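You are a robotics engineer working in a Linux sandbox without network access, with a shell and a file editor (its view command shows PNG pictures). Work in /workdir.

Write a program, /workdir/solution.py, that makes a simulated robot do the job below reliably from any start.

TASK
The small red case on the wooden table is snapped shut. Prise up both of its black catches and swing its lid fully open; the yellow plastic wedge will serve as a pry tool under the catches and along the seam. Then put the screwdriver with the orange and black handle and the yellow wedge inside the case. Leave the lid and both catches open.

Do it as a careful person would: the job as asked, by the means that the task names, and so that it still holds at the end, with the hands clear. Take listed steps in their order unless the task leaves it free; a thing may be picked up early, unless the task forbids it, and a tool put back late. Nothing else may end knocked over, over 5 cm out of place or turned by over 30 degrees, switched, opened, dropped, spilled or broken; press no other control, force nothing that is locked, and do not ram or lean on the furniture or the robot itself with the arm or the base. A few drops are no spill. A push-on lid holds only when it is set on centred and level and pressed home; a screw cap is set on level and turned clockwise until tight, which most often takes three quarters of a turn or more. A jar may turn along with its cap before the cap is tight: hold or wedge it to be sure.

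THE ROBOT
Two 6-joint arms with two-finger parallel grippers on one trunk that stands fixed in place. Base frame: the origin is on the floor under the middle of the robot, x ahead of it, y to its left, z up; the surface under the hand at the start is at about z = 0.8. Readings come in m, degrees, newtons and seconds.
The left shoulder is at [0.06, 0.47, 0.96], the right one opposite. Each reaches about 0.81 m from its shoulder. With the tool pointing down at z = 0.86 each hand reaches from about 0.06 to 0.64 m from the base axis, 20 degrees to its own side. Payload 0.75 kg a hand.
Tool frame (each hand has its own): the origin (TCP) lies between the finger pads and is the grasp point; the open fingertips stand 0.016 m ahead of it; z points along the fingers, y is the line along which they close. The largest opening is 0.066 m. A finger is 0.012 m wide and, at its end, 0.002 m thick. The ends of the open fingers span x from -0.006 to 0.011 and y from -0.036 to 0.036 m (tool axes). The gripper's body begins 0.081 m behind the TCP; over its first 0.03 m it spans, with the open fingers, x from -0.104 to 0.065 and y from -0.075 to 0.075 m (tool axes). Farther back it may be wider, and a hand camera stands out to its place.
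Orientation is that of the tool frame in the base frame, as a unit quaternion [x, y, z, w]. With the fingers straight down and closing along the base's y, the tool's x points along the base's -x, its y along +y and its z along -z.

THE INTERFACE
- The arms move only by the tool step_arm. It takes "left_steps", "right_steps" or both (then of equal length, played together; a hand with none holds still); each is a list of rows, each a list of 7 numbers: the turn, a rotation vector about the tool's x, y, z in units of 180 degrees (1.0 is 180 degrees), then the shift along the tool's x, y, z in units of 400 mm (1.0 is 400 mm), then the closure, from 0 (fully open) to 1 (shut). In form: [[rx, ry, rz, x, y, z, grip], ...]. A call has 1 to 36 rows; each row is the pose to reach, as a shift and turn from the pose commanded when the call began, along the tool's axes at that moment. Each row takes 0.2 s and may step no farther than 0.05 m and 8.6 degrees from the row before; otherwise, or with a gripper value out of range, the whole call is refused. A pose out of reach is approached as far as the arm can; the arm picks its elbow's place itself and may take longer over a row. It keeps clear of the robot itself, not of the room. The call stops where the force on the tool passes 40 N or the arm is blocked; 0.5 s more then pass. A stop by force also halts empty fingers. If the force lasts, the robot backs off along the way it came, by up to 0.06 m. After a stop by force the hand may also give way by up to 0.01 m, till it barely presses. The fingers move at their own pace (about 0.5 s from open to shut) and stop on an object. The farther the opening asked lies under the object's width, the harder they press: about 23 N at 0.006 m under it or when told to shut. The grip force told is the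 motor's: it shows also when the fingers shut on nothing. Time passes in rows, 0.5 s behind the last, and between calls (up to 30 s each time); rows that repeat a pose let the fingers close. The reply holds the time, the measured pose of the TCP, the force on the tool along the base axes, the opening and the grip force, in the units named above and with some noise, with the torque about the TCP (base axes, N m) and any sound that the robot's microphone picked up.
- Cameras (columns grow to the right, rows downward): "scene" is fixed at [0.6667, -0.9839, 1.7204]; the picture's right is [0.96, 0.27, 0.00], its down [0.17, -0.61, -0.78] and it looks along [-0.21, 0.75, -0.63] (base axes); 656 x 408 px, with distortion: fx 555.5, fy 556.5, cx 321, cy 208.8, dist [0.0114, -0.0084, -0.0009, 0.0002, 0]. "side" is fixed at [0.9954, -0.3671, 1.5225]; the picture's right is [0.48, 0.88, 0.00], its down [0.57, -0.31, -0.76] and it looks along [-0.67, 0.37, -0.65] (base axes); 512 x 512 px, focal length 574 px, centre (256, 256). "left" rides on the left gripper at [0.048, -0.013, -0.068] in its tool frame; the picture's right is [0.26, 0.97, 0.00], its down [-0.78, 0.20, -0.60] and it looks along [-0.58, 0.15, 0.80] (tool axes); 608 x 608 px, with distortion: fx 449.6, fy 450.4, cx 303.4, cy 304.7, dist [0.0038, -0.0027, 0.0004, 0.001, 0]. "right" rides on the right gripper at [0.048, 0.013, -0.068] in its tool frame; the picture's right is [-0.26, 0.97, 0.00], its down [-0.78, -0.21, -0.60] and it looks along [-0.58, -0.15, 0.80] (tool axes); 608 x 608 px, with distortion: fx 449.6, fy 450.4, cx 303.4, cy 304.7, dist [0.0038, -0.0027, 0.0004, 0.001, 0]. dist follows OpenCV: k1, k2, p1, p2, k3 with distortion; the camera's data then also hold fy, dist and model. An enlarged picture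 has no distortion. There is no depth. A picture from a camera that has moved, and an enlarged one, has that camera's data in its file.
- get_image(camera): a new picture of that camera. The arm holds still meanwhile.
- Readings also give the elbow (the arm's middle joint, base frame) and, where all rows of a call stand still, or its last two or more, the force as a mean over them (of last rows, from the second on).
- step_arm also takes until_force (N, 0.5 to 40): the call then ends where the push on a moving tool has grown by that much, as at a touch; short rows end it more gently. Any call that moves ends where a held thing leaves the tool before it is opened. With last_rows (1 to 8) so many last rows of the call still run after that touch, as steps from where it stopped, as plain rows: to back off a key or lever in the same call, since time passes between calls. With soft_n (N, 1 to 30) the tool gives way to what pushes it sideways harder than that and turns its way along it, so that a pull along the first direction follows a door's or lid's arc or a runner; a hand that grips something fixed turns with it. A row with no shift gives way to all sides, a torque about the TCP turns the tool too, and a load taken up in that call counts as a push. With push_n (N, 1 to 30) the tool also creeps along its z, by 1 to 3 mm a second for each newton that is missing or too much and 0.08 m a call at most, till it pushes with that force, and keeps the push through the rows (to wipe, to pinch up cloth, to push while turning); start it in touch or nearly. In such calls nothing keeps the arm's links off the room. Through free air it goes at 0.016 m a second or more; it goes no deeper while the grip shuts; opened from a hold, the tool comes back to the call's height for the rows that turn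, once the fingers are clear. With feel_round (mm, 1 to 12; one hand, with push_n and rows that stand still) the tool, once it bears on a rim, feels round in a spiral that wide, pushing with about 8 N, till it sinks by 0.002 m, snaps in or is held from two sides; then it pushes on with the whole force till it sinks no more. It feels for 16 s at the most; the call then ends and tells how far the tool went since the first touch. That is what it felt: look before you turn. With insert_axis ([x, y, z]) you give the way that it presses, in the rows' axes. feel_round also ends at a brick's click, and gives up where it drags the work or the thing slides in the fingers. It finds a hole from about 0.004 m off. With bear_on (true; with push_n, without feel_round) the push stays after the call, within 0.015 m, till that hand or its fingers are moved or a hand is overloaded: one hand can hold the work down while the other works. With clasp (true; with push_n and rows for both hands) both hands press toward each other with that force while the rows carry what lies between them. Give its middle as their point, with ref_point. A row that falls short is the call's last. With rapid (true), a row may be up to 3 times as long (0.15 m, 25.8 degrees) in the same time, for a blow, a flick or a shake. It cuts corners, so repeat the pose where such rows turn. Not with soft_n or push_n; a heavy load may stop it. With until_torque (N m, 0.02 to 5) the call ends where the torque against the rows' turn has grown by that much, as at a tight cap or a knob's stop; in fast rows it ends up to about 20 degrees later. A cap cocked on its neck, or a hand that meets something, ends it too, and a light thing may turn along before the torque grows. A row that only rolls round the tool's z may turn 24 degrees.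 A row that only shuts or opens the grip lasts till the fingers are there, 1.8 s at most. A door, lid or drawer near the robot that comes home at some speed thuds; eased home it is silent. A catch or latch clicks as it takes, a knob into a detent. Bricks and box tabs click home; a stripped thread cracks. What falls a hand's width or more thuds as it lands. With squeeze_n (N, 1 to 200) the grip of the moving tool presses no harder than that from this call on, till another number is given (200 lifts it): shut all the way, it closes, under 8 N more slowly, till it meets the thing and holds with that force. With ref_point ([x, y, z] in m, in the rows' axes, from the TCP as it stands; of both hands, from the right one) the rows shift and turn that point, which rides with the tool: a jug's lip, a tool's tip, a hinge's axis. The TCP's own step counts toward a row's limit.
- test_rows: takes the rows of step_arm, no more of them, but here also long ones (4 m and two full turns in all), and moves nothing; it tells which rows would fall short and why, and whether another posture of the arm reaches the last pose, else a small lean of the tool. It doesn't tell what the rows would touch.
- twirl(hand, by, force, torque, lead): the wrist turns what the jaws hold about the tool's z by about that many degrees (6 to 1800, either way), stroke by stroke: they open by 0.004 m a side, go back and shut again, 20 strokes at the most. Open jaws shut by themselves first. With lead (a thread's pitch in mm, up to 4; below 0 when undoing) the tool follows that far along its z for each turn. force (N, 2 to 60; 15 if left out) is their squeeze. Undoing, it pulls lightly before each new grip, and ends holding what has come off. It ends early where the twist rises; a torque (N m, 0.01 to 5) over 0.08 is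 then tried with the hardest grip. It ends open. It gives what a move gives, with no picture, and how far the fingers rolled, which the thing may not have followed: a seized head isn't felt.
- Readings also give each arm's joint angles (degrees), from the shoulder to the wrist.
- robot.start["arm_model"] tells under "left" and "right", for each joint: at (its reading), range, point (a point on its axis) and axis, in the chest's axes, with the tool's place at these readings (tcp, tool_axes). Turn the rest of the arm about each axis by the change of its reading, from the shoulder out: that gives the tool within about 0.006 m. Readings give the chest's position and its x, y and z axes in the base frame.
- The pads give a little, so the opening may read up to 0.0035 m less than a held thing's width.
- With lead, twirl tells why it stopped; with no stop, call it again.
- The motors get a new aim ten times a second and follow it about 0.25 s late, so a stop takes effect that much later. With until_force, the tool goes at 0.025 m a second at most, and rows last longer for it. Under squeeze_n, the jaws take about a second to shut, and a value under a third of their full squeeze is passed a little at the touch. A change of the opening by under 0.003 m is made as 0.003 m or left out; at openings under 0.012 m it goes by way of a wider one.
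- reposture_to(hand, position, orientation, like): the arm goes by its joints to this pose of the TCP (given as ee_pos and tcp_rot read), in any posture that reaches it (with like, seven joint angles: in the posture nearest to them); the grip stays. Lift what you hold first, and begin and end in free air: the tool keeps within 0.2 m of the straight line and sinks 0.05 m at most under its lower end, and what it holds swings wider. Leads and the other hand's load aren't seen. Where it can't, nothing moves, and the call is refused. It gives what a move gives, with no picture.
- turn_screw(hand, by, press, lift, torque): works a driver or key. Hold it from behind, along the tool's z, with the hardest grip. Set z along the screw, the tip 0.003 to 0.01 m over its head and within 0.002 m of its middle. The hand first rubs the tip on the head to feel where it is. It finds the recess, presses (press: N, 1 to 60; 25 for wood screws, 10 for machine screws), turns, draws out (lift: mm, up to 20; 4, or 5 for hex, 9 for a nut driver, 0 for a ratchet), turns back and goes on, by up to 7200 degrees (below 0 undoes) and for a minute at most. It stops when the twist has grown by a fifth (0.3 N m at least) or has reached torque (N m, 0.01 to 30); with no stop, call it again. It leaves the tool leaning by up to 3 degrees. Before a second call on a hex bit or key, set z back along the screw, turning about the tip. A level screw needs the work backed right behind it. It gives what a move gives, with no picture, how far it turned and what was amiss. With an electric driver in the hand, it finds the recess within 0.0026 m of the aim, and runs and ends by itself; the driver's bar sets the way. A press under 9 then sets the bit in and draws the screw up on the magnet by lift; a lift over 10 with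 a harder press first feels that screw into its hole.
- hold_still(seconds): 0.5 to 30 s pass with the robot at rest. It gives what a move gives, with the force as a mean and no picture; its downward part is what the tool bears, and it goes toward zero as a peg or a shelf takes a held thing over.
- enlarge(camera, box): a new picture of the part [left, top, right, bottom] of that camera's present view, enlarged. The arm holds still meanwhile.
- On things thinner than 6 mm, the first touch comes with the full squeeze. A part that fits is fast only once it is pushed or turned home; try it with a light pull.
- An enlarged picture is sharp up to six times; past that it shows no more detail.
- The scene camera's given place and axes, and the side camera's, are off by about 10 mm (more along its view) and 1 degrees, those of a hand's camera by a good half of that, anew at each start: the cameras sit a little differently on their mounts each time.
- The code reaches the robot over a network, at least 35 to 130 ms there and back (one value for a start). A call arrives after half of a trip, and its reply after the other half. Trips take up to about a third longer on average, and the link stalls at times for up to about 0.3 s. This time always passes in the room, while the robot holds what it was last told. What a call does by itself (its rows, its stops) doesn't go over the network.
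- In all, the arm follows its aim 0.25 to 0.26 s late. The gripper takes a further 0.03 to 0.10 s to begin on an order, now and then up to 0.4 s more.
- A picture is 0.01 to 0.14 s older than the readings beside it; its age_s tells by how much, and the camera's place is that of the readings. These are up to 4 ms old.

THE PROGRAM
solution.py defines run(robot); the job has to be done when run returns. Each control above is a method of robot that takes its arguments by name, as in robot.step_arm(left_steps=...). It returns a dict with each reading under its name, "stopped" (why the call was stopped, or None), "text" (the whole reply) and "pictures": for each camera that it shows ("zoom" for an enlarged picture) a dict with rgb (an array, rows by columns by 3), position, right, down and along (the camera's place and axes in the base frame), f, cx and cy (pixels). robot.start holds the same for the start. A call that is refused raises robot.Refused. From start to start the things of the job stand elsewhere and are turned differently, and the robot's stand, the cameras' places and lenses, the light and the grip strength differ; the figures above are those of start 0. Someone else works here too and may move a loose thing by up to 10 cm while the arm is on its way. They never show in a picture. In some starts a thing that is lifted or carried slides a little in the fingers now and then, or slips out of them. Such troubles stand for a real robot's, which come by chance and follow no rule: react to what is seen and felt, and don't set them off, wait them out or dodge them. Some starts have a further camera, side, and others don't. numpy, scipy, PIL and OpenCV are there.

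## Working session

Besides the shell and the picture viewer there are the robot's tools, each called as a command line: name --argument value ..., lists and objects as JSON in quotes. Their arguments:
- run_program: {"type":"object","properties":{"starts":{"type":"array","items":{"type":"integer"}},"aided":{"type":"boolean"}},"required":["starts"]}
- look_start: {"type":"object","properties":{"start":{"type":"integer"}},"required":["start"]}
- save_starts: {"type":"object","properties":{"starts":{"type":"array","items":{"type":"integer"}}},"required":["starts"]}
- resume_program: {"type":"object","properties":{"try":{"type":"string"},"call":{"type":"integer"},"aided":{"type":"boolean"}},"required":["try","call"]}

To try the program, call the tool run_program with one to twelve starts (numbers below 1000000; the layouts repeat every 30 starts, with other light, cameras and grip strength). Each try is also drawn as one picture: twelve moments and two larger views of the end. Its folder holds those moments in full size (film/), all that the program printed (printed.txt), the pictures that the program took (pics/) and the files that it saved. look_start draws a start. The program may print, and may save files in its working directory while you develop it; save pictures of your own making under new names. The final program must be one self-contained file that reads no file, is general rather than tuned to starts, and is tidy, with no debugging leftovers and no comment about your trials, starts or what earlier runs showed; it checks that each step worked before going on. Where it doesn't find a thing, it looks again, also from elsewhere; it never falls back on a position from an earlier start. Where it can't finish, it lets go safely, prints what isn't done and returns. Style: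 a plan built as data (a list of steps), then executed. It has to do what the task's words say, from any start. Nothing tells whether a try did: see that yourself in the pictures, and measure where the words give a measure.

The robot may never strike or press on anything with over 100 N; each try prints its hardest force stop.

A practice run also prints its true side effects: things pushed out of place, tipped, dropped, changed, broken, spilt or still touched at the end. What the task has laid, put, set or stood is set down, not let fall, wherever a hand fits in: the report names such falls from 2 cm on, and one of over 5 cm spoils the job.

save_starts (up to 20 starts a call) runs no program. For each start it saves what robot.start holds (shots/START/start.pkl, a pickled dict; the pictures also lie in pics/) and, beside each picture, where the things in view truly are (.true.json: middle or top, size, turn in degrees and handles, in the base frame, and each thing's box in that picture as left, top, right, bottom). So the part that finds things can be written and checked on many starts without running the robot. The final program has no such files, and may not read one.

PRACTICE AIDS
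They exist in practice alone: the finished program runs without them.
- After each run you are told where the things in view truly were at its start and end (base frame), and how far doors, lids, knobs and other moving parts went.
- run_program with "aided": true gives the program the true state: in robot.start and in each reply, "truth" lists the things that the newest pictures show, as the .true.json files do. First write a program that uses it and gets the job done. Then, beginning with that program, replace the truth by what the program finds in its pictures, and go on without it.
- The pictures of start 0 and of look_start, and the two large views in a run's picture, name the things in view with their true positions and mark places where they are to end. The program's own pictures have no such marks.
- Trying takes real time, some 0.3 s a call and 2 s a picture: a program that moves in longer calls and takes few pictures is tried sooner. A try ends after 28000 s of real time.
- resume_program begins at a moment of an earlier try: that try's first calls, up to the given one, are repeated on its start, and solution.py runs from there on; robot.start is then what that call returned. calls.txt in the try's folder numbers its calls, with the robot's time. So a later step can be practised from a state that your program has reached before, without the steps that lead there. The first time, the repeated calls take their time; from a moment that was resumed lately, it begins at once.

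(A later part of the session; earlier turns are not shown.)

```bash
cd /workdir && cat src/p3_shapes.py src/p5_world.py
```

```text
# ---------------------------------------------------------------- shapes

# Colours as red less green and green less blue, both over brightness, and as darkness.
WOOD, RED, ORANGE = (0.07, 0.08, 0.03), (0.22, 0.02, 0.03), (0.21, 0.11, 0.03)
YELLOW, GREY, BLACK = (0.02, 0.16, 0.03), (0.0, 0.0, 0.03), (0.0, 0.0, 0.16)


class Solid:
    """A convex part of one colour, with sample points along its edges. Given in millimetres."""

    def __init__(self, corners, colour, spacing=4):
        hull = ConvexHull(np.array(corners, float) / 1000)
        self.corners, self.colour = hull.points[hull.vertices], colour
        self.planes = np.unique(hull.equations.round(7), axis=0)
        samples = []
        for face, others in enumerate(hull.neighbors):
            for k, other in enumerate(others):
                a, b = hull.points[np.delete(hull.simplices[face], k)]
                normals = hull.equations[[face, other], :3]
                if face < other and normals[0] @ normals[1] < 0.9999:
                    count = round(1000 * norm(b - a) / spacing)
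                    samples += [(a + (b - a) * (i + 0.5) / count, unit(b - a), *normals)
                                for i in range(count)]
        self.points, self.along, self.one_face, self.other_face = np.swapaxes(samples, 0, 1)

    def hit(self, origin, rays):
        """How far each ray goes until it meets the solid."""
        closing = rays @ self.planes[:, :3].T
        reach = -(self.planes[:, :3] @ origin + self.planes[:, 3]) / (closing + 1e-12)
        enter = np.where(closing < 0, reach, 0).max(axis=1)
        leave = np.where(closing >= 0, reach, np.inf).min(axis=1)
        return np.where(enter < leave, enter, np.inf)


def block(xs, ys, zs, colour, radius=0.0, spacing=4):
    """A box with rounded edges."""
    steps = 3 if radius > 3 else 1
    ball = unit(np.array([v for v in product(range(steps + 1), repeat=3) if sum(v) == steps]))
    low, high = np.sort([xs, ys, zs], axis=1).T
    corners = [np.where(np.array(signs) > 0, high, low) + radius * (v - 1) * signs
               for signs in product((-1, 1), repeat=3) for v in ball]
    return Solid(corners, colour, spacing)


def lathe(profile, colour):
    """A round part of the lying screwdriver, from pairs of place and radius."""
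    corners = [(x, r * cos(a), 15.3 - x * sin(2.5) + r * sin(a)) for x, r in profile for a in range(0, 360, 20)]
    return Solid(corners, colour)


def placed(solids, pose):
    return [(solid, pose) for solid in solids]


# The case's frame lies on the table under its middle, with x from the catches to the hinge.
HALF_CASE = np.array([0.094, 0.125, 0.0])
HINGE = np.array([0.0997, 0.0, 0.043])
CATCH_PIVOT = np.array([-0.0993, 0.0, 0.022])
CATCH_Y = {"left": 0.0775, "right": -0.0775}
WIDE_OPEN = {"left": 80, "right": 80, "lid": 105}
BASE = [block((-93.6, 93.6), (-124.8, 124.8), (0, 42), RED, 1.5, 8),
        block((-94.0, -93.6), (-52.8, 52.8), (9.5, 31.6), GREY),
        block((-49.4, 49.4), (124.8, 138.4), (20.4, 32.9), GREY, 1.5),
        block((-49.4, 49.4), (-124.8, -138.4), (20.4, 32.9), GREY, 1.5)]
TRAY = [block((-93.6, 93.6), (-124.8, 124.8), (0, 5), RED), *BASE[2:],
        *(block((89 * way, 94 * way), (-124.8, 124.8), (0, 42), RED) for way in (1, -1)),
        *(block((-93.6, 93.6), (120 * way, 125 * way), (0, 42), RED) for way in (1, -1))]
FLOOR, LID_TOP = 0.005, 0.069
LID = [block((-93.9, 93.9), (-125.1, 125.1), (43, 67.7), RED, 8.4, 8),
       block((-10.3, 13.3), (-42.1, 42.1), (67.7, 69.1), GREY),
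       block((-105.6, -92), (-39.7, 39.7), (53.8, 60.4), RED, 1.5)]
CATCH = [block((-101.5, -96.6), (-17.9, 17.9), (19.5, 74.8), GREY, 0.8),
         block((-101.5, -84.4), (-17.9, 17.9), (71.8, 74.8), GREY, 0.8)]

# A thing's frame lies on the ground under it, with x towards its tip. `body` is what shows from
# afar. It is taken at `grip`, which the fingertips pass by `depth`, and is `width` wide there.
# `balls` (x, y, z, radius) hold it. The hand may lean about its length by up to `roll`. From close
# by, a share `plain` of its outline shows at the least.
Thing = namedtuple("Thing", "name side solids body grip depth width balls roll plain")
TAPER = np.array([(x, y, z) for x, top in ((0, 2.4), (-80, 14)) for y in (-11, 11) for z in (0, top)])
FLAT = [Solid(TAPER, YELLOW, 2)]
EDGEWISE = [Solid(apply(shift(0, 1.2, 11) @ turn(X, 90) @ turn(Y, -4.1), TAPER), YELLOW, 2)]
WEDGE = Thing("wedge", "right", FLAT, FLAT, np.array([-0.048, 0, 0.0045]), 0.004, 0.022,
              np.array([(x, 0, 0.011, 0.012) for x in np.linspace(-0.072, -0.008, 6)]), 8, 0.45)
WEDGE_ON_EDGE = WEDGE._replace(solids=EDGEWISE, body=EDGEWISE, grip=np.array([-0.048, 0, 0.012]), width=0.01)
HANDLE = [lathe([(-47.5, 6), (-46, 11), (-43, 15.2), (-29.5, 16.3)], ORANGE),
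          lathe([(-29.5, 16.3), (0, 16.3), (14, 15.6), (30.5, 12.3)], BLACK),
          lathe([(30.5, 12.3), (49, 13.8), (53, 11)], ORANGE)]
SCREWDRIVER = Thing("screwdriver", "left", HANDLE + [lathe([(53, 2.8), (155, 2.8)], GREY)], HANDLE,
                    np.array([0.0, 0, 0.0153]), 0.011, 0.032,
                    np.array([(x, 0, 0.0153, 0.0165 if x < 0.02 else 0.0135 if x < 0.05 else 0.003)
                              for x in np.linspace(-0.033, 0.152, 15)]), 20, 0.28)
POSTURES = {"wedge": (WEDGE, WEDGE_ON_EDGE), "screwdriver": (SCREWDRIVER,)}

WIDEST, FINGERTIP = 0.066, 0.016
FINGER = [(x, y, z) for z, xs, ys in ((0.017, (-0.005, 0.007), (0, 0.003)),
                                      (-0.04, (-0.018, 0.026), (0.003, 0.034)))
          for x in xs for y in ys]
FINGER_BALLS = [(0, 0.003, 0.009, 0.007), (-0.005, 0.008, -0.014, 0.015), (-0.01, 0.013, -0.048, 0.025)]
HAND_BALLS = [(-0.009, y, -0.088, 0.034) for y in (-0.052, -0.018, 0.018, 0.052)] + [
    (0.053, 0, -0.078, 0.022), (-0.08, 0, -0.117, 0.036), (-0.04, 0, -0.125, 0.025),
    (0, 0, -0.14, 0.038), (0, 0, -0.195, 0.042)]


def middle_of(thing):
    corners = np.vstack([solid.corners for solid in thing.body])
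    return (corners.min(axis=0) + corners.max(axis=0)) / 2


def moved(balls, pose):
    return np.c_[apply(pose, balls[:, :3]), balls[:, 3]]


def fingertips(pose, opening):
    """The corners of the fingers' ends."""
    return apply(pose, list(product((-0.005, 0.007), (-opening / 2, opening / 2), [FINGERTIP])))


def room_between(balls, others):
    distances = norm(balls[:, None, :3] - others[None, :, :3], axis=2)
    return (distances - balls[:, 3:] - others[:, 3]).min()


def room_from(balls, parts):
    """About how far the balls keep from the table and the placed solids."""
    room = balls[:, 2] - TABLE
    for solid, pose in parts:
        local = apply(inv(pose), balls[:, :3])
        nearest = np.clip(local, solid.corners.min(axis=0), solid.corners.max(axis=0))
        room = np.minimum(room, norm(local - nearest, axis=1))
    return (room - balls[:, 3]).min()


def opened(part, angle):
    """The pose in the case of the lid, or of the left or right catch."""
    if part == "lid":
        return turn(Y, angle, HINGE)
    return shift(0, CATCH_Y[part]) @ turn(-Y, angle, CATCH_PIVOT)


def case_parts(pose, angles, base=BASE):
    """The base and those moving parts that have an angle."""
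    parts = placed(base, pose)
    for part, angle in angles.items():
        parts += placed(LID if part == "lid" else CATCH, pose @ opened(part, angle))
    return parts


# ---------------------------------------------------------------- what is known of the scene

class World:
    """Keeps the cameras' and arms' errors and the case's place in one Kalman filter."""

    JOINT_ERRORS = [1.0, 1.0, 1.0, 2.5, 2.5, 2.5]
    HAND_MOUNT_ERRORS = [0.009, 0.009, 0.009, 0.004, 0.004, 0.009]
    FIXED_MOUNT_ERRORS = [0.017, 0.017, 0.017, 0.01, 0.01, 0.025]
    SIGHTING_ERRORS = np.array([0.002, 0.002, 0.002, 0.0005, 0.0005, 0.0007])

    def __init__(self, robot):
        self.robot = robot
        self.arms = {}
        self.arms.update({side: Arm(robot, side, self.arms) for side in ("left", "right")})
        self.fixed = [name for name in robot.start["pictures"] if name not in self.arms]
        self.mounts = {side: inv(arm.pose) @ View(robot.start["pictures"][side]).pose
                       for side, arm in self.arms.items()}
        self.slots, errors = {}, [0.0] * 3
        for name in robot.start["pictures"]:
            self.slots[name] = np.arange(12) + len(errors)
            errors += (self.JOINT_ERRORS + self.HAND_MOUNT_ERRORS if name in self.arms
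                       else [0.0] * 6 + self.FIXED_MOUNT_ERRORS)
        self.state, self.doubt = np.zeros(len(errors)), np.diag(errors) ** 2
        self.angles = {"lid": 0.0, "left": 0.0, "right": 0.0}
        self.held = {}                                      # hand: a thing and its pose in the tool
        self.lying = {}                                     # name: a thing and its pose

    @property
    def case(self):
        return on_table(*self.state[:3])

    def scenery(self, but=None):
        """The case and the things that are known to lie about."""
        angles = {part: angle for part, angle in self.angles.items() if part != but}
        parts = case_parts(self.case, angles, TRAY)
        for name, (thing, pose) in self.lying.items():
            parts += placed(thing.solids, pose) if name != but else []
        return parts

    def ground(self, points):
        """How high over the table a thing would lie at these places."""
        over_case = (np.abs(apply(inv(self.case), points)) < HALF_CASE)[..., :2].all(axis=-1)
        return over_case * (FLOOR if self.angles["lid"] > 45 else LID_TOP)

    def doubt_case(self, distance, angle):
        self.doubt[:3, :3] += np.diag([distance, distance, angle]) ** 2

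    def mount(self, side):
        return self.mounts[side] @ from_vector(self.state[self.slots[side][6:]])

    def camera_pose(self, view, state):
        errors, pose = state[self.slots[view.camera]], view.given
        if view.camera in self.arms:
            chain, mount = self.arms[view.camera].chain, self.mounts[view.camera]
            pose = chain.pose(chain.joints(pose @ inv(mount)) + errors[:6]) @ mount
        return pose @ from_vector(errors[6:])

    def look(self, camera, hide_held=True):
        view = View(self.robot.get_image(camera=camera)["pictures"][camera], camera)
        view.pose = self.camera_pose(view, self.state)
        for side, arm in self.arms.items():
            if side == camera:
                unsure = np.sqrt(np.diag(self.doubt)[self.slots[camera][9:]].mean())
                tool = view.pose @ inv(self.mount(camera))
                view.hide_fingers(tool, arm.opening, int(12 + 6000 * unsure))
                if side in self.held and hide_held:
                    view = view.without(placed(self.held[side][0].solids, tool @ self.held[side][1]), 14)
            else:
                view.hide_balls(arm.balls(arm.pose, arm.opening))
        return view

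    def predict(self, view, state):
        """The case as the camera should see it, and how that changes with the state."""
        def seen(values):
            return inv(self.camera_pose(view, values)) @ on_table(*values[:3])

        here, slope = seen(state), np.zeros((6, len(state)))
        for i in np.r_[:3, self.slots[view.camera]]:
            slope[:, i] = to_vector(seen(state + 1e-4 * np.eye(len(state))[i]) @ inv(here)) / 1e-4
        return here, slope

    def sight_case(self, view, but=None):
        """Fits the case, but for one moving part, to a view and learns from it; returns whether found.

        From afar a raised lid is left out, as its glossy back may look like the table.
        """
        view.pose = self.camera_pose(view, self.state)
        if view.camera in self.fixed and self.angles["lid"] > 5:
            view, but = view.without(placed(LID, self.case @ opened("lid", self.angles["lid"])), 6), "lid"
        angles = {part: angle for part, angle in self.angles.items() if part != but}
        expected, slope = self.predict(view, self.state)
        doubt = 4 * slope @ self.doubt @ slope.T + np.diag(5 * self.SIGHTING_ERRORS) ** 2

        def build(x):
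            return case_parts(view.pose @ from_vector(x) @ expected, angles)

        fit = align([view], build, np.zeros(6), doubt)
        if fit.share < 0.75:
            first = np.r_[rough_shift(view, build(np.zeros(6))), 0, 0, 0]
            wide = align([view], build, first, np.maximum(np.sqrt(np.diag(doubt)), [0.08] * 3 + [0.02] * 3))
            fit = wide if wide.share > fit.share + 0.1 and wide.found > fit.found else fit
        if fit.share > 0.5 and fit.found > 40:
            self.learn(view, from_vector(fit.x) @ expected, fit.information)
            view.pose = self.camera_pose(view, self.state)
        return fit.share > 0.5

    def find_case(self, cameras):
        """Searches the cameras' pictures for the case, wherever it may stand."""
        views = [self.look(camera) for camera in cameras]
        score, place = search(views, BASE[:1], lambda _: 0.055, range(-40, 41, 10), cell=0.005, rim=0.03)
        if score > 0.3:
            self.doubt[:3], self.doubt[:, :3] = 0, 0
            self.doubt_case(0.03, 8)
            self.believe(np.r_[place, self.state[3:]], self.doubt)
        if score <= 0.3 or not any([self.sight_case(view) for view in views]):
            raise Trouble("the case is not in sight")

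    def check_case(self, *views, but=None):
        """Makes sure that the case is still where it was: in these views, or else the fixed cameras'."""
        before = self.case
        if not any([self.sight_case(view, but) for view in views or map(self.look, self.fixed) if view]):
            if not (views and any([self.sight_case(self.look(camera), but) for camera in self.fixed])):
                self.find_case(self.fixed)
            raise Trouble("the case was not seen where it had been")
        if gap(before, self.case)[0] > 0.012 or gap(before, self.case)[1] > 4:
            raise Trouble("the case has moved")

    def read_angle(self, views, part):
        """Finds how far the lid or a catch stands open."""
        scores = {}
        for angle in np.linspace(0, WIDE_OPEN[part], 33):
            found, seen = 0, 0
            for view in views:
                outline = Outline(view, case_parts(self.case, {part: angle}, []), self.scenery(part))
                if len(outline.at):
                    _, sure, visible = outline.snap(4)
                    found, seen = found + sure.sum(), seen + visible.sum()
            scores[angle] = found / (seen + 8)
        if max(scores.values()) < 0.35:
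            raise Trouble("the case's lid or catch is not to be seen")
        self.angles[part] = max(scores, key=scores.get)

    def learn(self, view, seen, information):
        noise = inv(information + np.eye(6)) + np.diag(self.SIGHTING_ERRORS ** 2)
        if view.camera in self.arms:
            joints = self.slots[view.camera][:6]
            self.doubt[joints, joints] += 0.03 ** 2
        expected, slope = self.predict(view, self.state)
        surprise = to_vector(seen @ inv(expected))
        if surprise @ np.linalg.solve(slope @ self.doubt @ slope.T + noise, surprise) > 40:
            self.doubt_case(0.03, 10)
        state = self.state
        for _ in range(3):
            expected, slope = self.predict(view, state)
            gain = self.doubt @ slope.T @ inv(slope @ self.doubt @ slope.T + noise)
            state = self.state + gain @ (to_vector(seen @ inv(expected)) + slope @ (state - self.state))
        self.believe(state, self.doubt - gain @ slope @ self.doubt)

    def believe(self, state, doubt):
        self.state, self.doubt = state, doubt.copy()
        for side, arm in self.arms.items():
            arm.offsets = state[self.slots[side][:6]]
```

```bash
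cd /workdir && cat src/p4_vision.py; cat dev/harness.py; cat solution.py
```

```text
# ---------------------------------------------------------------- pictures

Fit = namedtuple("Fit", "x information found share")


class View:
    """A picture as colour measures, with the camera's pose and the pixels that are hidden."""

    def __init__(self, picture, camera=None):
        self.camera = camera
        self.lens = np.array([[picture["f"], 0, picture["cx"]],
                              [0, picture.get("fy", picture["f"]), picture["cy"]], [0, 0, 1]])
        axes = np.transpose([picture["right"], picture["down"], picture["along"]])
        self.given = self.pose = frame(Rotation.from_matrix(axes).as_matrix(), picture["position"])
        self.rgb = cv2.undistort(picture["rgb"], self.lens, np.array(picture.get("dist", [0.0] * 5)))
        soft = cv2.GaussianBlur(self.rgb.astype(np.float32), (0, 0), 0.8)
        self.light = soft.max(axis=2) / 255
        self.colour = np.dstack([-np.diff(soft, axis=2) / (soft.sum(axis=2, keepdims=True) + 30),
                                 0.2 * (1 - self.light)])
        self.clear = np.ones(self.light.shape, np.float32)

    def pixels(self, points):
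        seen = apply(inv(self.pose), points) @ self.lens.T
        return seen[..., :2] / np.maximum(seen[..., 2:], 1e-3)

    def rays(self, pixels):
        return np.c_[pixels, np.ones(len(pixels))] @ inv(self.lens).T @ self.pose[:3, :3].T

    @staticmethod
    def sample(image, pixels):
        return cv2.remap(image, pixels.astype(np.float32), None, cv2.INTER_LINEAR)

    def cover(self, shapes, spare):
        """The pixels of convex shapes, each given by its corners, and those near them."""
        mask = np.zeros(self.clear.shape, np.uint8)
        for corners in shapes:
            outline = cv2.convexHull(np.clip(self.pixels(corners), -9000, 9000).astype(np.int32))
            cv2.fillConvexPoly(mask, outline, 1)
            cv2.polylines(mask, [outline], True, 1, 2 * spare)
        return mask > 0

    def without(self, parts, spare=2):
        """The same view with placed solids hidden."""
        view = copy(self)
        view.clear = self.clear * ~self.cover([apply(pose, solid.corners) for solid, pose in parts], spare)
        return view

    def hide_balls(self, balls):
        depths = apply(inv(self.pose), balls[:, :3])[:, 2]
        for centre, radius, depth in zip(self.pixels(balls[:, :3]), balls[:, 3], depths):
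            if depth > radius:
                cv2.circle(self.clear, centre.astype(int).tolist(), int(self.lens[0, 0] * radius / depth) + 4, 0, -1)

    def hide_fingers(self, tool, opening, spare):
        fingers = [apply(tool, (np.array(FINGER) + opening / 2 * Y) * [1, side, 1]) for side in (1, -1)]
        dull = (self.light < 0.3) | (self.colour[..., :2].sum(axis=2) < 0.09)
        hidden = (self.cover(fingers, spare) & dull).astype(np.uint8)
        hidden = cv2.morphologyEx(hidden, cv2.MORPH_OPEN, np.ones((5, 5)))
        self.clear[cv2.dilate(hidden, np.ones((9, 9))) > 0] = 0

    def glare(self):
        return (self.rgb.min(axis=2) > 170) & (self.clear > 0)

    def likeness(self, colour):
        """From 1 where the picture has this colour to -1 where it has not."""
        a, b = self.colour[..., 0], self.colour[..., 1]
        measure = {RED: a - b - 0.06, ORANGE: np.minimum(a - 0.135, 2 * b - 0.65 * a),
                   YELLOW: b - 0.3 * a - 0.135, BLACK: np.minimum(0.11 - a - b, 0.4 * (0.5 - self.light))}[colour]
        return np.clip(measure / 0.04, -1, 1) * self.clear


class Outline:
    """Where a view should show the edges of placed solids among others, and between which colours."""

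    def __init__(self, view, parts, among=()):
        self.view, eye, rows = view, view.pose[:3, 3], []
        for index, (solid, pose) in enumerate(parts):
            sight = solid.points - apply(inv(pose), eye)
            rim = (sight * solid.one_face).sum(1) * (sight * solid.other_face).sum(1) < 0
            out = np.cross(sight, solid.along)
            out *= np.sign((out * (solid.one_face + solid.other_face)).sum(1))[:, None]
            out = unit((out @ pose[:3, :3].T @ view.pose[:3, :3])[:, :2])
            rows.append(np.c_[np.full(len(out), index), solid.points, out, norm(sight, axis=1)][rim])
        rows = np.vstack(rows)
        self.owner, self.local, self.out = rows[:, 0].astype(int), rows[:, 1:4], rows[:, 4:6]
        self.slack = np.maximum(2, 0.0014 * view.lens[0, 0] / rows[:, 6])
        self.at = self.project(parts)
        self.keep(np.abs(self.at - view.lens[:2, 2]).max(axis=1) < 450)
        parts = parts + list(among)
        inner, outer, beyond = (self.first_met(parts, self.at + d * self.out) for d in (-1.5, 2, 4))
        colours = np.array([solid.colour for solid, _ in parts] + [WOOD])
        outer[(colours[inner] == YELLOW).all(axis=1) & (outer != inner)] = -1
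        beyond[outer == -1] = -1
        self.change = unit(colours[inner] - colours[outer])
        self.lowest = (colours[outer] * self.change).sum(axis=1, keepdims=True) - 0.02
        self.highest = (colours[inner] * self.change).sum(axis=1, keepdims=True) + 0.02
        same_beyond = (colours[outer] == colours[beyond]).all(axis=1)
        self.keep((inner == self.owner) & self.change.any(axis=1) & same_beyond)

    def keep(self, chosen):
        for name, values in vars(self).items():
            if isinstance(values, np.ndarray):
                setattr(self, name, values[chosen])

    def project(self, parts):
        poses = np.array([pose for _, pose in parts])[self.owner]
        return self.view.pixels(np.einsum("nij,nj->ni", poses[:, :3, :3], self.local) + poses[:, :3, 3])

    def first_met(self, parts, pixels):
        eye, rays = self.view.pose[:3, 3], self.view.rays(pixels)
        depths = [solid.hit(apply(inv(pose), eye), rays @ pose[:3, :3]) for solid, pose in parts]
        return np.argmin(depths + [np.full(len(rays), 1e3)], axis=0)

    def contrast(self, pixels, width):
        """How much the colour changes in the expected way across the edges, were they there."""
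        colour = cv2.GaussianBlur(self.view.colour, (0, 0), 0.6 * width)
        sides = [pixels + way * width * self.out[:, None] for way in (-1, 1)]
        inner, outer = (np.clip((View.sample(colour, side) * self.change[:, None]).sum(axis=2),
                                self.lowest, self.highest) for side in sides)
        seen = np.minimum(*(View.sample(self.view.clear, side) for side in sides)) > 0.99
        return (inner - outer) * seen, seen

    def snap(self, reach):
        """Finds each edge within so many pixels: where it is, how surely, and whether in sight."""
        steps, width = np.arange(-reach, reach + 1.0), 1 + reach / 6
        contrast, seen = self.contrast(self.at[:, None] + steps[:, None] * self.out[:, None], width)
        best = (contrast * (1 - 0.4 * (steps / reach) ** 2)).argmax(axis=1)
        peak = contrast[np.arange(len(best)), best]
        mass = np.maximum(contrast - 0.6 * peak[:, None], 0)
        mass *= np.abs(steps - steps[best][:, None]) <= 2 * width
        offset = (mass * steps).sum(axis=1) / (mass.sum(axis=1) + 1e-9)
        seen = seen[:, reach - 2:reach + 3].all(axis=1)
        sure = np.clip((peak - 0.015) / 0.05, 0, 1) * seen * (np.abs(steps[best]) < reach)
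        return self.at + offset[:, None] * self.out, sure, seen


def align(views, build, guess, spread, among=(), reaches=(18, 14, 9, 6, 4, 4)):
    """Fits the values x for which the parts build(x) lie on the edges that the views show.

    `spread` tells how far off the guess may be: for each value, or as a covariance matrix.
    """
    doubt = spread if np.ndim(spread) == 2 else np.diag(spread) ** 2
    x, nudges = guess, np.diag(np.sqrt(np.diag(doubt)) / 100)
    for reach in reaches:
        outlines = [Outline(view, build(x), among) for view in views]
        outlines = [outline for outline in outlines if len(outline.at)]
        if not outlines:
            return Fit(x, np.zeros((len(x), len(x))), 0, 0.0)
        found, sure, seen = (np.concatenate(v) for v in zip(*(o.snap(reach) for o in outlines)))
        out = np.concatenate([outline.out for outline in outlines])

        def misses(values):
            parts = build(values)
            return ((found - np.concatenate([o.project(parts) for o in outlines])) * out).sum(axis=1)

        miss = left = misses(x)
        slope = np.transpose([(miss - misses(x + d)) / d.sum() for d in nudges])
        for _ in range(4):
            weighted = slope.T * sure / (1 + (4 * left / reach) ** 2) / 8
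            step = np.linalg.solve(weighted @ slope + inv(doubt), weighted @ miss + inv(doubt) @ (guess - x))
            left = miss - slope @ step
        x = x + step
    slack = np.concatenate([outline.slack for outline in outlines])
    good = int(((sure > 0.3) & (np.abs(left) < slack)).sum())
    return Fit(x, weighted @ slope, good, good / max(seen.sum(), 1))


def rough_shift(view, parts, reach=90):
    """The turn of the camera, as a rotation vector, that lays the parts best onto the picture."""
    outline, centre = Outline(view, parts), view.lens[:2, 2]
    if not len(outline.at):
        return np.zeros(3)
    outline.keep(slice(None, None, len(outline.at) // 200 + 1))
    turns = np.radians(np.linspace(-1, 1, 45) * np.degrees(reach / view.lens[0, 0]))
    turns = np.array(list(product(turns, turns, np.radians([-4, 0, 4]))))
    rays = np.c_[outline.at, np.ones(len(outline.at))] @ inv(view.lens).T
    moved = np.einsum("kij,nj->nki", Rotation.from_rotvec(turns).as_matrix(), rays)
    contrast, _ = outline.contrast(moved[..., :2] / moved[..., 2:] * np.diag(view.lens)[:2] + centre, 6)
    return turns[np.clip(contrast, -0.03, 0.08).sum(axis=0).argmax()]


def search(views, solids, height, yaws, cell=0.003, rim=0.012):
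    """Matches a thing's top view against the views: the best score and its x, y and yaw.

    `height` gives the thing's height over the table at any place.
    """
    xs, ys = np.arange(0.12, 0.8, cell), np.arange(-0.62, 0.5, cell)
    ground = np.stack(np.meshgrid(xs, ys, [TABLE]), axis=-1)[:, :, 0]
    ground[..., 2] += height(ground)
    pixels = [view.pixels(ground) for view in views]
    seen = np.maximum(sum(View.sample(v.clear, p) for v, p in zip(views, pixels)), 1)
    maps = {colour: sum(View.sample(v.likeness(colour), p) for v, p in zip(views, pixels)) / seen
            for colour in {solid.colour for solid in solids}}
    half = int((max(norm(solid.corners[:, :2], axis=1).max() for solid in solids) + rim) / cell) + 2
    around = cv2.getStructuringElement(cv2.MORPH_ELLIPSE, (2 * int(rim / cell) + 1,) * 2)
    best = (-np.inf, None)
    for yaw in yaws:
        score = 0
        for colour, likeness in maps.items():
            inside = np.zeros((2 * half + 1,) * 2, np.float32)
            for solid in solids:
                if solid.colour == colour:
                    corners = apply(turn(Z, yaw), solid.corners)[:, :2] / cell + half
                    cv2.fillConvexPoly(inside, cv2.convexHull(np.rint(corners).astype(np.int32)), 1)
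            outside = cv2.dilate(inside, around) - inside
            pattern = inside / inside.sum() - outside / outside.sum()
            score = score + cv2.filter2D(likeness, -1, pattern, borderType=cv2.BORDER_CONSTANT)
        row, column = np.unravel_index(score.argmax(), score.shape)
        if score.max() / (2 * len(maps)) > best[0]:
            best = (score.max() / (2 * len(maps)), np.array([xs[column], ys[row], yaw]))
    return best


"""dev only: builds src/*.py, logs calls and fits, saves the job's state before each step for resuming."""
import sys,glob,pickle,os,time,importlib,traceback,json,copy
import numpy as np, cv2
sys.path.insert(0,'/workdir/dev')
np.set_printoptions(precision=3,suppress=True,linewidth=190)
def build():
    open('built.py','w').write(''.join(open(f).read() for f in sorted(glob.glob('/workdir/src/p*.py'))))
    sys.path.insert(0,os.getcwd()); sys.modules.pop('built',None); importlib.invalidate_caches(); return importlib.import_module('built')
class Proxy:
    def __init__(s,robot,n=0): s.robot=robot; s.start=robot.start; s.Refused=robot.Refused; s.n=n; s.truth={}; s.last=robot.start; s.note(robot.start); s.pics=[]
    def note(s,r):
        t=r.get('truth') or []
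        for x in (t if isinstance(t,list) else t['things']): s.truth[x['name']]=x
    def __getattr__(s,k):
        if k.startswith('__'): raise AttributeError(k)
        def call(**a):
            r=getattr(s.robot,k)(**a); s.n+=1; s.note(r)
            if k!='get_image': open('texts.txt','a').write(f'--- {s.n} {k} '+str({x:(np.round(v[-1],4).tolist(),len(v)) if x.endswith('steps') else v for x,v in a.items()})+'\n'+'\n'.join(l for l in r['text'].split('\n') if not l.startswith(('truth','chest')))[:1800]+'\n')
            if 'time' in r and 'left_ee_pos' in r: s.last=r
            return r
        return call
def state(P):
    t=P.truth
    if not t: return ''
    g=lambda n:t.get(n,{}).get('now')
    c=t.get('bit case',{})
    return f"L{g('bit case left catch')} R{g('bit case right catch')} lid{g('bit case lid')} case{c.get('centre',[0]*3)[:2]} {c.get('yaw')}".replace('-0.0 ','0 ')
def drawfit(B,view,parts,among=()):
    im=view.rgb[:,:,::-1].copy(); m=(view.clear==0).astype(np.uint8); cv2.drawContours(im,cv2.findContours(m,cv2.RETR_LIST,cv2.CHAIN_APPROX_NONE)[0],-1,(255,80,0),1)
    o=B.Outline(view,parts,among)
    if len(o.at):
        f,sure,seen=o.snap(4); d=np.abs(((f-o.at)*o.out).sum(1))
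        for u,w,r,s in zip(o.at,sure,d,seen):
            cv2.circle(im,tuple(int(v*16) for v in np.clip(u,-999,2000)),22,(0,255,0) if w>.3 and r<2 else (255,0,255) if s else (255,200,0),-1,cv2.LINE_AA,4)
    return im
def patch(B,P):
    os.makedirs('fits',exist_ok=True); os.makedirs('views',exist_ok=True); cnt=[0]
    oa=B.align
    def align(views,build,guess,spread,*a,**k):
        f=oa(views,build,guess,spread,*a,**k); cnt[0]+=1; who=sys._getframe(1).f_code.co_name
        if not getattr(B,'QUIET',0):
            print(f'    fit#{cnt[0]} {who} {views[0].camera}@{P.n} found {f.found} share {f.share:.2f} x',f.x)
            cv2.imwrite(f'fits/{cnt[0]:03d}.jpg',drawfit(B,views[0],build(f.x),*a[:1]))
        return f
    B.align=align
    osr=B.search
    def search(views,solids,*a,**k):
        r=osr(views,solids,*a,**k); print('    search',[v.camera for v in views],len(solids),round(r[0],2),r[1]); return r
    B.search=search
    ol=B.World.learn
    def learn(self,view,seen,info):
        e,sl=self.predict(view,self.state); su=B.to_vector(seen@B.inv(e)); n=B.inv(info+np.eye(6))+np.diag(self.SIGHTING_ERRORS**2); a=np.array([-.05,0,.065])
        chi=su@np.linalg.solve(sl@self.doubt@sl.T+n,su); ol(self,view,seen,info)
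        print('    learn innov',((B.apply(seen,a)-B.apply(e,a))*1000).round(1),np.degrees(su[:3]).round(1),'chi',round(chi),'case',self.state[:3].round(4))
    B.World.learn=learn
    ora=B.World.read_angle
    def read_angle(self,views,part):
        r=ora(self,views,part); print('    angle',part,self.angles[part],state(P)); cnt[0]+=1
        cv2.imwrite(f'fits/{cnt[0]:03d}.jpg',drawfit(B,views[0],B.case_parts(self.case,self.angles))); return r
    B.World.read_angle=read_angle
    olook=B.World.look
    def look(self,camera,*a,**k):
        v=olook(self,camera,*a,**k); w=copy.copy(v); w.colour=w.light=None; w.clear=v.clear.astype(np.uint8); w.rgb=cv2.imencode('.png',v.rgb)[1]
        pickle.dump(dict(view=vars(w),truth=P.truth,state=self.state,angles=dict(self.angles),held={k:T for k,(t,T) in self.held.items()},tools={h:a.pose for h,a in self.arms.items()},opening={h:a.opening for h,a in self.arms.items()},mount={h:self.mount(h) for h in self.arms}),open(f'views/{P.n:03d}_{camera}.pkl','wb'))
        return v
    B.World.look=look
    of=B.Arm.follow
    def follow(self,path,*a,**k):
        r=of(self,path,*a,**k); T=self.chain.pose(path[-1]+self.offsets); M=self.pose
        extra={x:v for x,v in P.last.items() if (x in('stopped','heard') or 'reach' in x or 'slip' in x) and v}
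        print(f'  [{P.n}] t{P.last["time"]:.0f} {self.side[0]} n{len(path)} to',T[:3,3],'err',((M[:3,3]-T[:3,3])*1000).round(1),'dq',(self.q-path[-1]).round(1),'F',self.force.round(),f'op{self.opening*1000:.1f}',state(P),extra or '')
        if getattr(B,'LAGS',0): print('       q',self.q.round(),'effort',self.effort.round(1),'aim-likely',(self.chain.joints(self.aim)-self.likely_aim()).round(1),'fr',self.friction[:,:3].round(1).ravel())
        return r
    B.Arm.follow=follow
    op=B.Arm.press
    def press(self,pose,force,*a,**k):
        r=op(self,pose,force,*a,**k); M=self.pose
        extra={x:v for x,v in P.last.items() if (x in('stopped','heard') or 'reach' in x or 'slip' in x) and v}
        print(f'  [{P.n}] t{P.last["time"]:.0f} {self.side[0]} press',np.round(force,1),'off',((M[:3,3]-pose[:3,3])*1000).round(1),'FL',np.round(P.last['left_wrist_force']),'FR',np.round(P.last['right_wrist_force']),f'op{self.opening*1000:.1f}',state(P),extra or '')
        return r
    B.Arm.press=press
def inject(B,P,job):
    rng=np.random.default_rng(); left=[B.DROPS[1]]; of=B.Arm.follow
    def follow(self,path,*a,**k):
        if self.side in job.held and k.get('free') and len(path)>=4 and left[0] and rng.random()<B.DROPS[0]*(2.5 if self.side=='left' else 1):
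            left[0]-=1; of(self,path[:rng.integers(1,len(path))]); print('** DROP',self.side,'at',self.pose[:3,3],'call',P.n)
            self.open_to(.066); self.open_to(0); raise B.Trouble('test drop')
        return of(self,path,*a,**k)
    B.Arm.follow=follow
SCEN={6:[('lid far',.04,.06,.08,40,0),('outside right wall',-.07,-.143,.05,0,0),('on edge',-.08,-.22,.02,20,60),('front between catches',-.115,-.005,.06,90,0),('on open catch',-.125,-.075,.06,10,0),('lid handle',0,0,.08,100,0)],
      8:[('at side handle',-.03,.158,.05,0,0),('inside left wall',-.045,.102,.055,10,0),('inside front wall',-.07,.05,.055,-90,0),('across wall',-.02,.135,.05,-90,0),('across front',-.11,.02,.06,0,0),('on left catch',-.125,.08,.05,-90,0)],
      9:[('inside right wall',-.02,-.106,.055,0,0),('inside front wall',-.075,-.05,.055,90,0),('on bits',-.02,-.03,.03,30,0),('on screwdriver',.06,-.04,.05,0,0),('corner',.06,-.095,.055,45,0),('on rim',-.03,-.122,.05,0,0)]}
def scenario(B,P,job,i,k):
    if i not in SCEN: return
    name,x,y,z,yaw,roll=SCEN[i][k%6]; thing=B.SCREWDRIVER if i==8 else B.WEDGE; arm=job.arms[thing.side]
    try:
        job.park(job.left if i!=8 else job.right)
        if i==8: job.inside=job.free_spots(thing,job.look_inside(),B.INSIDE,B.FLOOR); job.have(thing,job.inside)
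        held=job.held[arm.side][1]
        for up,pitch,flip in B.product((0,.01,.02,.04),(0,15,-15,30,-30),(0,180)):
            T=job.world.case@B.shift(x,y,z+up+.06*abs(B.sin(pitch)))@B.turn(B.Z,yaw+flip)@B.turn(B.X,roll)@B.turn(B.Y,pitch)@B.shift(*-thing.grip*[1,1,0])@B.inv(held)
            if arm.margin(T)>3 and arm.joints(T)[2]>42 and job.room(arm,T)>.002: break
        else: print('** SCEN',name,'not possible'); return
        job.travel(arm,B.shift(z=.04)@T); arm.line(T); arm.open_to(thing.width+.014); del job.held[arm.side]; print('** SCEN',name,'call',P.n); arm.line(B.shift(z=.06)@T); job.back_off()
    except (B.Trouble,KeyError) as e: print('** SCEN',name,'failed',e); job.back_off()
def save(job,P,name):
    j=copy.deepcopy(job,{id(P):None}); pickle.dump((j,P.n),open(f'state_{name}.pkl','wb'))
def run(robot,resume=None,plan=None,flags={},tries=3,last=99):
    out=open('out.txt','w',buffering=1); keep=sys.stdout; sys.stdout=out; t0=time.time()
    try:
        B=build(); vars(B).update(flags); P=Proxy(robot); patch(B,P); first=0
        if flags.get('NOSIDE'): P.start=dict(P.start,pictures={k:v for k,v in P.start['pictures'].items() if k!='side'})
        if resume:
            job,P.n=pickle.load(open(f'/workdir/runs/{resume[0]}/state_{resume[1]}.pkl','rb')); first=resume[2] if len(resume)>2 else resume[1] if isinstance(resume[1],int) else 0
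            w=job.world; w.robot=P
            for a in job.arms.values(): a.robot=P; a.both=job.arms
            if not hasattr(job,'aside'): job.aside={}
            if not hasattr(w,'lying'): w.lying={}; w.held['right']=(B.WEDGE,w.held['right'][1]); job.grasped={'right':B.inv(B.leaning((-.048,0,.0165)))}
            for d in (w.held,w.lying):
                for k,(t,T) in d.items(): d[k]=(B.SCREWDRIVER if t.name!='wedge' else B.WEDGE if t.width>.02 else B.WEDGE_ON_EDGE,T)
        else: job=B.Job(P)
        if flags.get('DROPS'): inject(B,P,job)
        if flags.get('SLIDE'):
            ocl=B.Job.choose_lift; B.Job.choose_lift=lambda self:ocl(self)[:2]+(.06,)
        def say(*a):
            e=sys.exc_info()[1]; where=[f'{f.name}:{f.lineno}' for f in traceback.extract_tb(e.__traceback__) if 'built' in f.filename] if e else ''
            print(f'!! call {P.n}:',*a,where); print(f'!! {P.n}:',*[str(x)[:90] for x in a],file=keep)
        B.print=say
        B.PROXY=P; B.SAVE=lambda name:(save(job,P,name),print(f'== saved {name} at call {P.n}'))
        steps=list(enumerate(B.PLAN))[first:last]
        if plan is not None: steps=[(first+i,s) for i,s in enumerate(plan)]
        for i,step in steps:
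            save(job,P,i); print(f'== step {i} {step[0] if not callable(step) else step.__name__} at call {P.n}, t {P.last["time"]:.0f} real {time.time()-t0:.0f}s')
            if callable(step): step(job,B,P); continue
            if flags.get('SCEN') is not None and i in SCEN: k=flags['SCEN']; k+=k//6*(i-5); print('scen',SCEN[i][k%6][0],file=keep); scenario(B,P,job,i,k)
            if not job.attempt(*step): print('GAVE UP at',step[0],file=keep); print('GAVE UP'); job.let_go(); break
        save(job,P,i+1); print(f'== end {i+1} at call {P.n}, real {time.time()-t0:.0f}s')
    except Exception: traceback.print_exc(file=out); print(traceback.format_exc()[-300:],file=keep)
    finally: sys.stdout=keep

def ticket():
    for k in range(99):
        try: os.mkdir(f'/workdir/dev/tickets/{k}'); return k
        except FileExistsError: pass
import sys,random; sys.path.insert(0,'/workdir/dev')
import harness
def run(robot):
    k=harness.ticket()
    harness.run(robot,flags=dict(NOSIDE=k%2,SCEN=k))
```

```bash
cd /workdir && ls runs | tail -14; for s in 192 194; do echo "=== $s"; grep -n -E "^==|!!|SCEN|angle" runs/029_start$s/out.txt | cut -c1-200; done
```

```text
028_start166
028_start169
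029_start181
029_start182
029_start183
029_start185
029_start186
029_start187
029_start189
029_start190
029_start192
029_start194
029_start197
029_start198
=== 192
1:== step 0 find the case at call 0, t 0 real 1s
9:== step 1 calibrate the left arm at call 3, t 0 real 5s
32:== step 2 calibrate the right arm at call 18, t 37 real 63s
54:== step 3 clear the way of the catches at call 33, t 73 real 129s
62:== step 4 take the wedge at call 38, t 88 real 154s
89:== step 5 prise up the right catch at call 53, t 118 real 212s
95:    angle right 0.0 L0 R0 lid0 case[0.47, 0.019] -90.0
127:    angle right 80.0 L0 R80.0 lid0 case[0.47, 0.02] -90.0
128:== step 6 prise up the left catch at call 86, t 196 real 392s
132:** SCEN front between catches call 91
193:    angle left 0.0 L0 R19.7 lid0 case[0.471, 0.02] -90.0
220:    angle left 80.0 L80.0 R19.8 lid0 case[0.471, 0.02] -90.0
221:== step 7 swing the lid open at call 162, t 361 real 728s
224:    angle lid 0.0 L80.0 R19.8 lid0 case[0.471, 0.02] -90.0
231:    angle lid 0.0 L80.0 R19.8 lid0 case[0.471, 0.02] -90.0
265:    angle lid 101.71875 L80.0 R19.9 lid105.0 case[0.478, 0.022] -90.0
271:    angle lid 101.71875 L80.0 R19.9 lid105.0 case[0.478, 0.022] -90.0
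272:== step 8 put the screwdriver inside at call 190, t 413 real 858s
296:** SCEN across wall call 209
365:== step 9 put the wedge inside at call 250, t 558 real 1153s
366:** SCEN on screwdriver not possible
393:== end 10 at call 269, real 1244s
=== 194
1:== step 0 find the case at call 0, t 0 real 0s
12:== step 1 calibrate the left arm at call 4, t 0 real 6s
37:== step 2 calibrate the right arm at call 20, t 38 real 72s
61:== step 3 clear the way of the catches at call 36, t 79 real 145s
69:== step 4 take the wedge at call 42, t 93 real 172s
88:== step 5 prise up the right catch at call 57, t 118 real 215s
94:    angle right 0.0 L0 R0 lid0 case[0.47, 0.018] -90.0
125:    angle right 80.0 L0 R80.0 lid0 case[0.47, 0.018] -90.0
126:== step 6 prise up the left catch at call 88, t 189 real 377s
130:** SCEN front between catches call 93
233:    angle left 0.0 L0 R37.6 lid0 case[0.47, 0.018] -90.0
262:    angle left 80.0 L80.0 R37.7 lid0 case[0.47, 0.019] -90.0
263:== step 7 swing the lid open at call 174, t 391 real 774s
266:    angle lid 0.0 L80.0 R37.7 lid0 case[0.47, 0.019] -90.0
273:    angle lid 0.0 L80.0 R37.7 lid0 case[0.47, 0.019] -90.0
322:    angle lid 105.0 L80.0 R37.9 lid105.0 case[0.478, 0.02] -90.0
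331:    angle lid 105.0 L80.0 R37.9 lid105.0 case[0.478, 0.02] -90.0
332:== step 8 put the screwdriver inside at call 211, t 445 real 907s
348:** SCEN on left catch failed the screwdriver is not where it was
393:== step 9 put the wedge inside at call 253, t 528 real 1092s
396:** SCEN inside right wall call 256
495:== end 10 at call 330, real 1410s
```

```bash
cd /workdir && for s in 182 198 183 187; do echo "=== $s"; grep -n -E "^==|!!|SCEN" runs/029_start$s/out.txt | cut -c1-220; done; cat dev/load.py
```

```text
=== 182
1:== step 0 find the case at call 0, t 0 real 0s
12:== step 1 calibrate the left arm at call 4, t 0 real 6s
37:== step 2 calibrate the right arm at call 20, t 39 real 67s
61:== step 3 clear the way of the catches at call 35, t 68 real 120s
69:== step 4 take the wedge at call 41, t 85 real 150s
125:== step 5 prise up the right catch at call 86, t 173 real 314s
168:== step 6 prise up the left catch at call 122, t 253 real 506s
170:** SCEN lid far not possible
199:== step 7 swing the lid open at call 147, t 318 real 648s
262:== step 8 put the screwdriver inside at call 184, t 374 real 788s
285:** SCEN at side handle call 204
331:== step 9 put the wedge inside at call 242, t 494 real 1059s
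334:** SCEN inside right wall call 245
372:== end 10 at call 268, real 1171s
=== 198
1:== step 0 find the case at call 0, t 0 real 0s
10:== step 1 calibrate the left arm at call 3, t 0 real 5s
33:== step 2 calibrate the right arm at call 18, t 38 real 65s
55:== step 3 clear the way of the catches at call 32, t 66 real 113s
63:== step 4 take the wedge at call 37, t 80 real 136s
82:== step 5 prise up the right catch at call 50, t 98 real 174s
119:== step 6 prise up the left catch at call 80, t 170 real 337s
123:** SCEN on edge call 84
181:== step 7 swing the lid open at call 132, t 291 real 597s
226:== step 8 put the screwdriver inside at call 160, t 342 real 710s
249:** SCEN across front call 180
308:== step 9 put the wedge inside at call 225, t 489 real 1007s
311:** SCEN on rim call 228
373:== end 10 at call 265, real 1198s
=== 183
1:== step 0 find the case at call 0, t 0 real 0s
10:== step 1 calibrate the left arm at call 3, t 0 real 5s
33:== step 2 calibrate the right arm at call 18, t 38 real 70s
55:== step 3 clear the way of the catches at call 34, t 82 real 151s
63:== step 4 take the wedge at call 39, t 96 real 174s
102:== step 5 prise up the right catch at call 54, t 128 real 234s
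138:== step 6 prise up the left catch at call 84, t 209 real 417s
142:** SCEN on open catch call 88
165:!! call 102: Could not prise up the left catch: the wedge cannot be taken where it lies ['attempt:1529', 'open_catch:1371', 'have_wedge:1285']
250:!! call 140: Could not prise up the left catch: the wedge is not where it was ['attempt:1529', 'open_catch:1371', 'have_wedge:1284', 'have:1270', 'set_aside:1255', '<genexpr>:1255', 'take:1073']
330:!! call 187: Could not prise up the left catch: the case has moved ['attempt:1529', 'open_catch:1372', 'look_at_catch:1365', 'check_case:815']
395:== step 7 swing the lid open at call 236, t 582 real 1117s
440:== step 8 put the screwdriver inside at call 264, t 633 real 1248s
463:** SCEN at side handle call 283
558:== step 9 put the wedge inside at call 359, t 858 real 1716s
561:** SCEN inside front wall call 363
711:== end 10 at call 405, real 1908s
=== 187
1:== step 0 find the case at call 0, t 0 real 0s
10:== step 1 calibrate the left arm at call 3, t 0 real 4s
33:== step 2 calibrate the right arm at call 18, t 37 real 67s
56:== step 3 clear the way of the catches at call 34, t 81 real 148s
64:== step 4 take the wedge at call 39, t 96 real 172s
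93:== step 5 prise up the right catch at call 57, t 132 real 235s
130:== step 6 prise up the left catch at call 88, t 205 real 399s
134:** SCEN lid far call 92
228:== step 7 swing the lid open at call 166, t 359 real 730s
273:== step 8 put the screwdriver inside at call 194, t 409 real 846s
296:** SCEN inside front wall call 213
364:!! call 272: Could not put the screwdriver inside: stopped in row 6 (left hand): the held thing left the tool; the commanded pose is now the measured one ['attempt:1529', 'put_inside:1495', 'have:1270', 'take:1082', 
408:== step 9 put the wedge inside at call 309, t 668 real 1410s
411:** SCEN on screwdriver call 313
413:** SCEN on screwdriver failed the right hand cannot reach that far
416:    job.travel(arm,B.shift(z=.04)@T); arm.line(T); arm.open_to(thing.width+.014); del job.held[arm.side]; print('** SCEN',name,'call',P.n); arm.line(B.shift(z=.06)@T); job.back_off()
429:    if flags.get('SCEN') is not None and i in SCEN: k=flags['SCEN']; k+=k//6*(i-5); print('scen',SCEN[i][k%6][0],file=keep); scenario(B,P,job,i,k)
432:    except (B.Trouble,KeyError) as e: print('** SCEN',name,'failed',e); job.back_off()
import glob,pickle,json,time,sys
exec(compile(''.join(open(f).read() for f in sorted(glob.glob('/workdir/src/p*.py'))),'/workdir/dev/built.py','exec'))
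open('/workdir/dev/built.py','w').write(''.join(open(f).read() for f in sorted(glob.glob('/workdir/src/p*.py'))))
np.set_printoptions(precision=3,suppress=True,linewidth=170)
def readpose(r,h): return frame(Rotation.from_quat(r[h+'_tcp_rot']).as_matrix(),r[h+'_ee_pos'])
def drawfit(view,parts,im=None):
    if im is None:
        im=view.rgb[:,:,::-1].copy(); im[view.clear==0]=im[view.clear==0]//2+np.array([60,0,0],np.uint8)
    o=Outline(view,parts)
    if len(o.at):
        f,sure,seen=o.snap(4); d=np.abs(((f-o.at)*o.out).sum(1))
        for u,w,r,s in zip(o.at,sure,d,seen):
            cv2.circle(im,tuple(int(v*16) for v in np.clip(u,-999,2000)),20,(0,255,0) if w>.3 and r<2 else (255,0,255) if s else (255,200,0),-1,cv2.LINE_AA,4)
    return im
def montage(ims,cols,size,out='/workdir/dev/a.png'):
    R=[]
    for im in ims:
        h,w=im.shape[:2]; s=size/max(h,w); im=cv2.resize(im,(int(w*s),int(h*s)),interpolation=cv2.INTER_AREA if s<1 else cv2.INTER_CUBIC)
        R.append(cv2.copyMakeBorder(im,0,size-im.shape[0],0,size-im.shape[1],0))
    while len(R)%cols: R.append(R[0]*0)
    cv2.imwrite(out,np.vstack([np.hstack(R[i:i+cols]) for i in range(0,len(R),cols)]))
def getview(f):
    d=pickle.load(open(f,'rb')); w=d['view']; rgb=cv2.imdecode(w['rgb'],1); K=w['lens']; T=w['pose']
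    v=View(dict(rgb=rgb,f=K[0,0],fy=K[1,1],cx=K[0,2],cy=K[1,2],right=T[:3,0],down=T[:3,1],along=T[:3,2],position=T[:3,3]),w['camera']); v.given=w['given']; v.clear=w['clear'].astype(np.float32); v.d=d; return v
```

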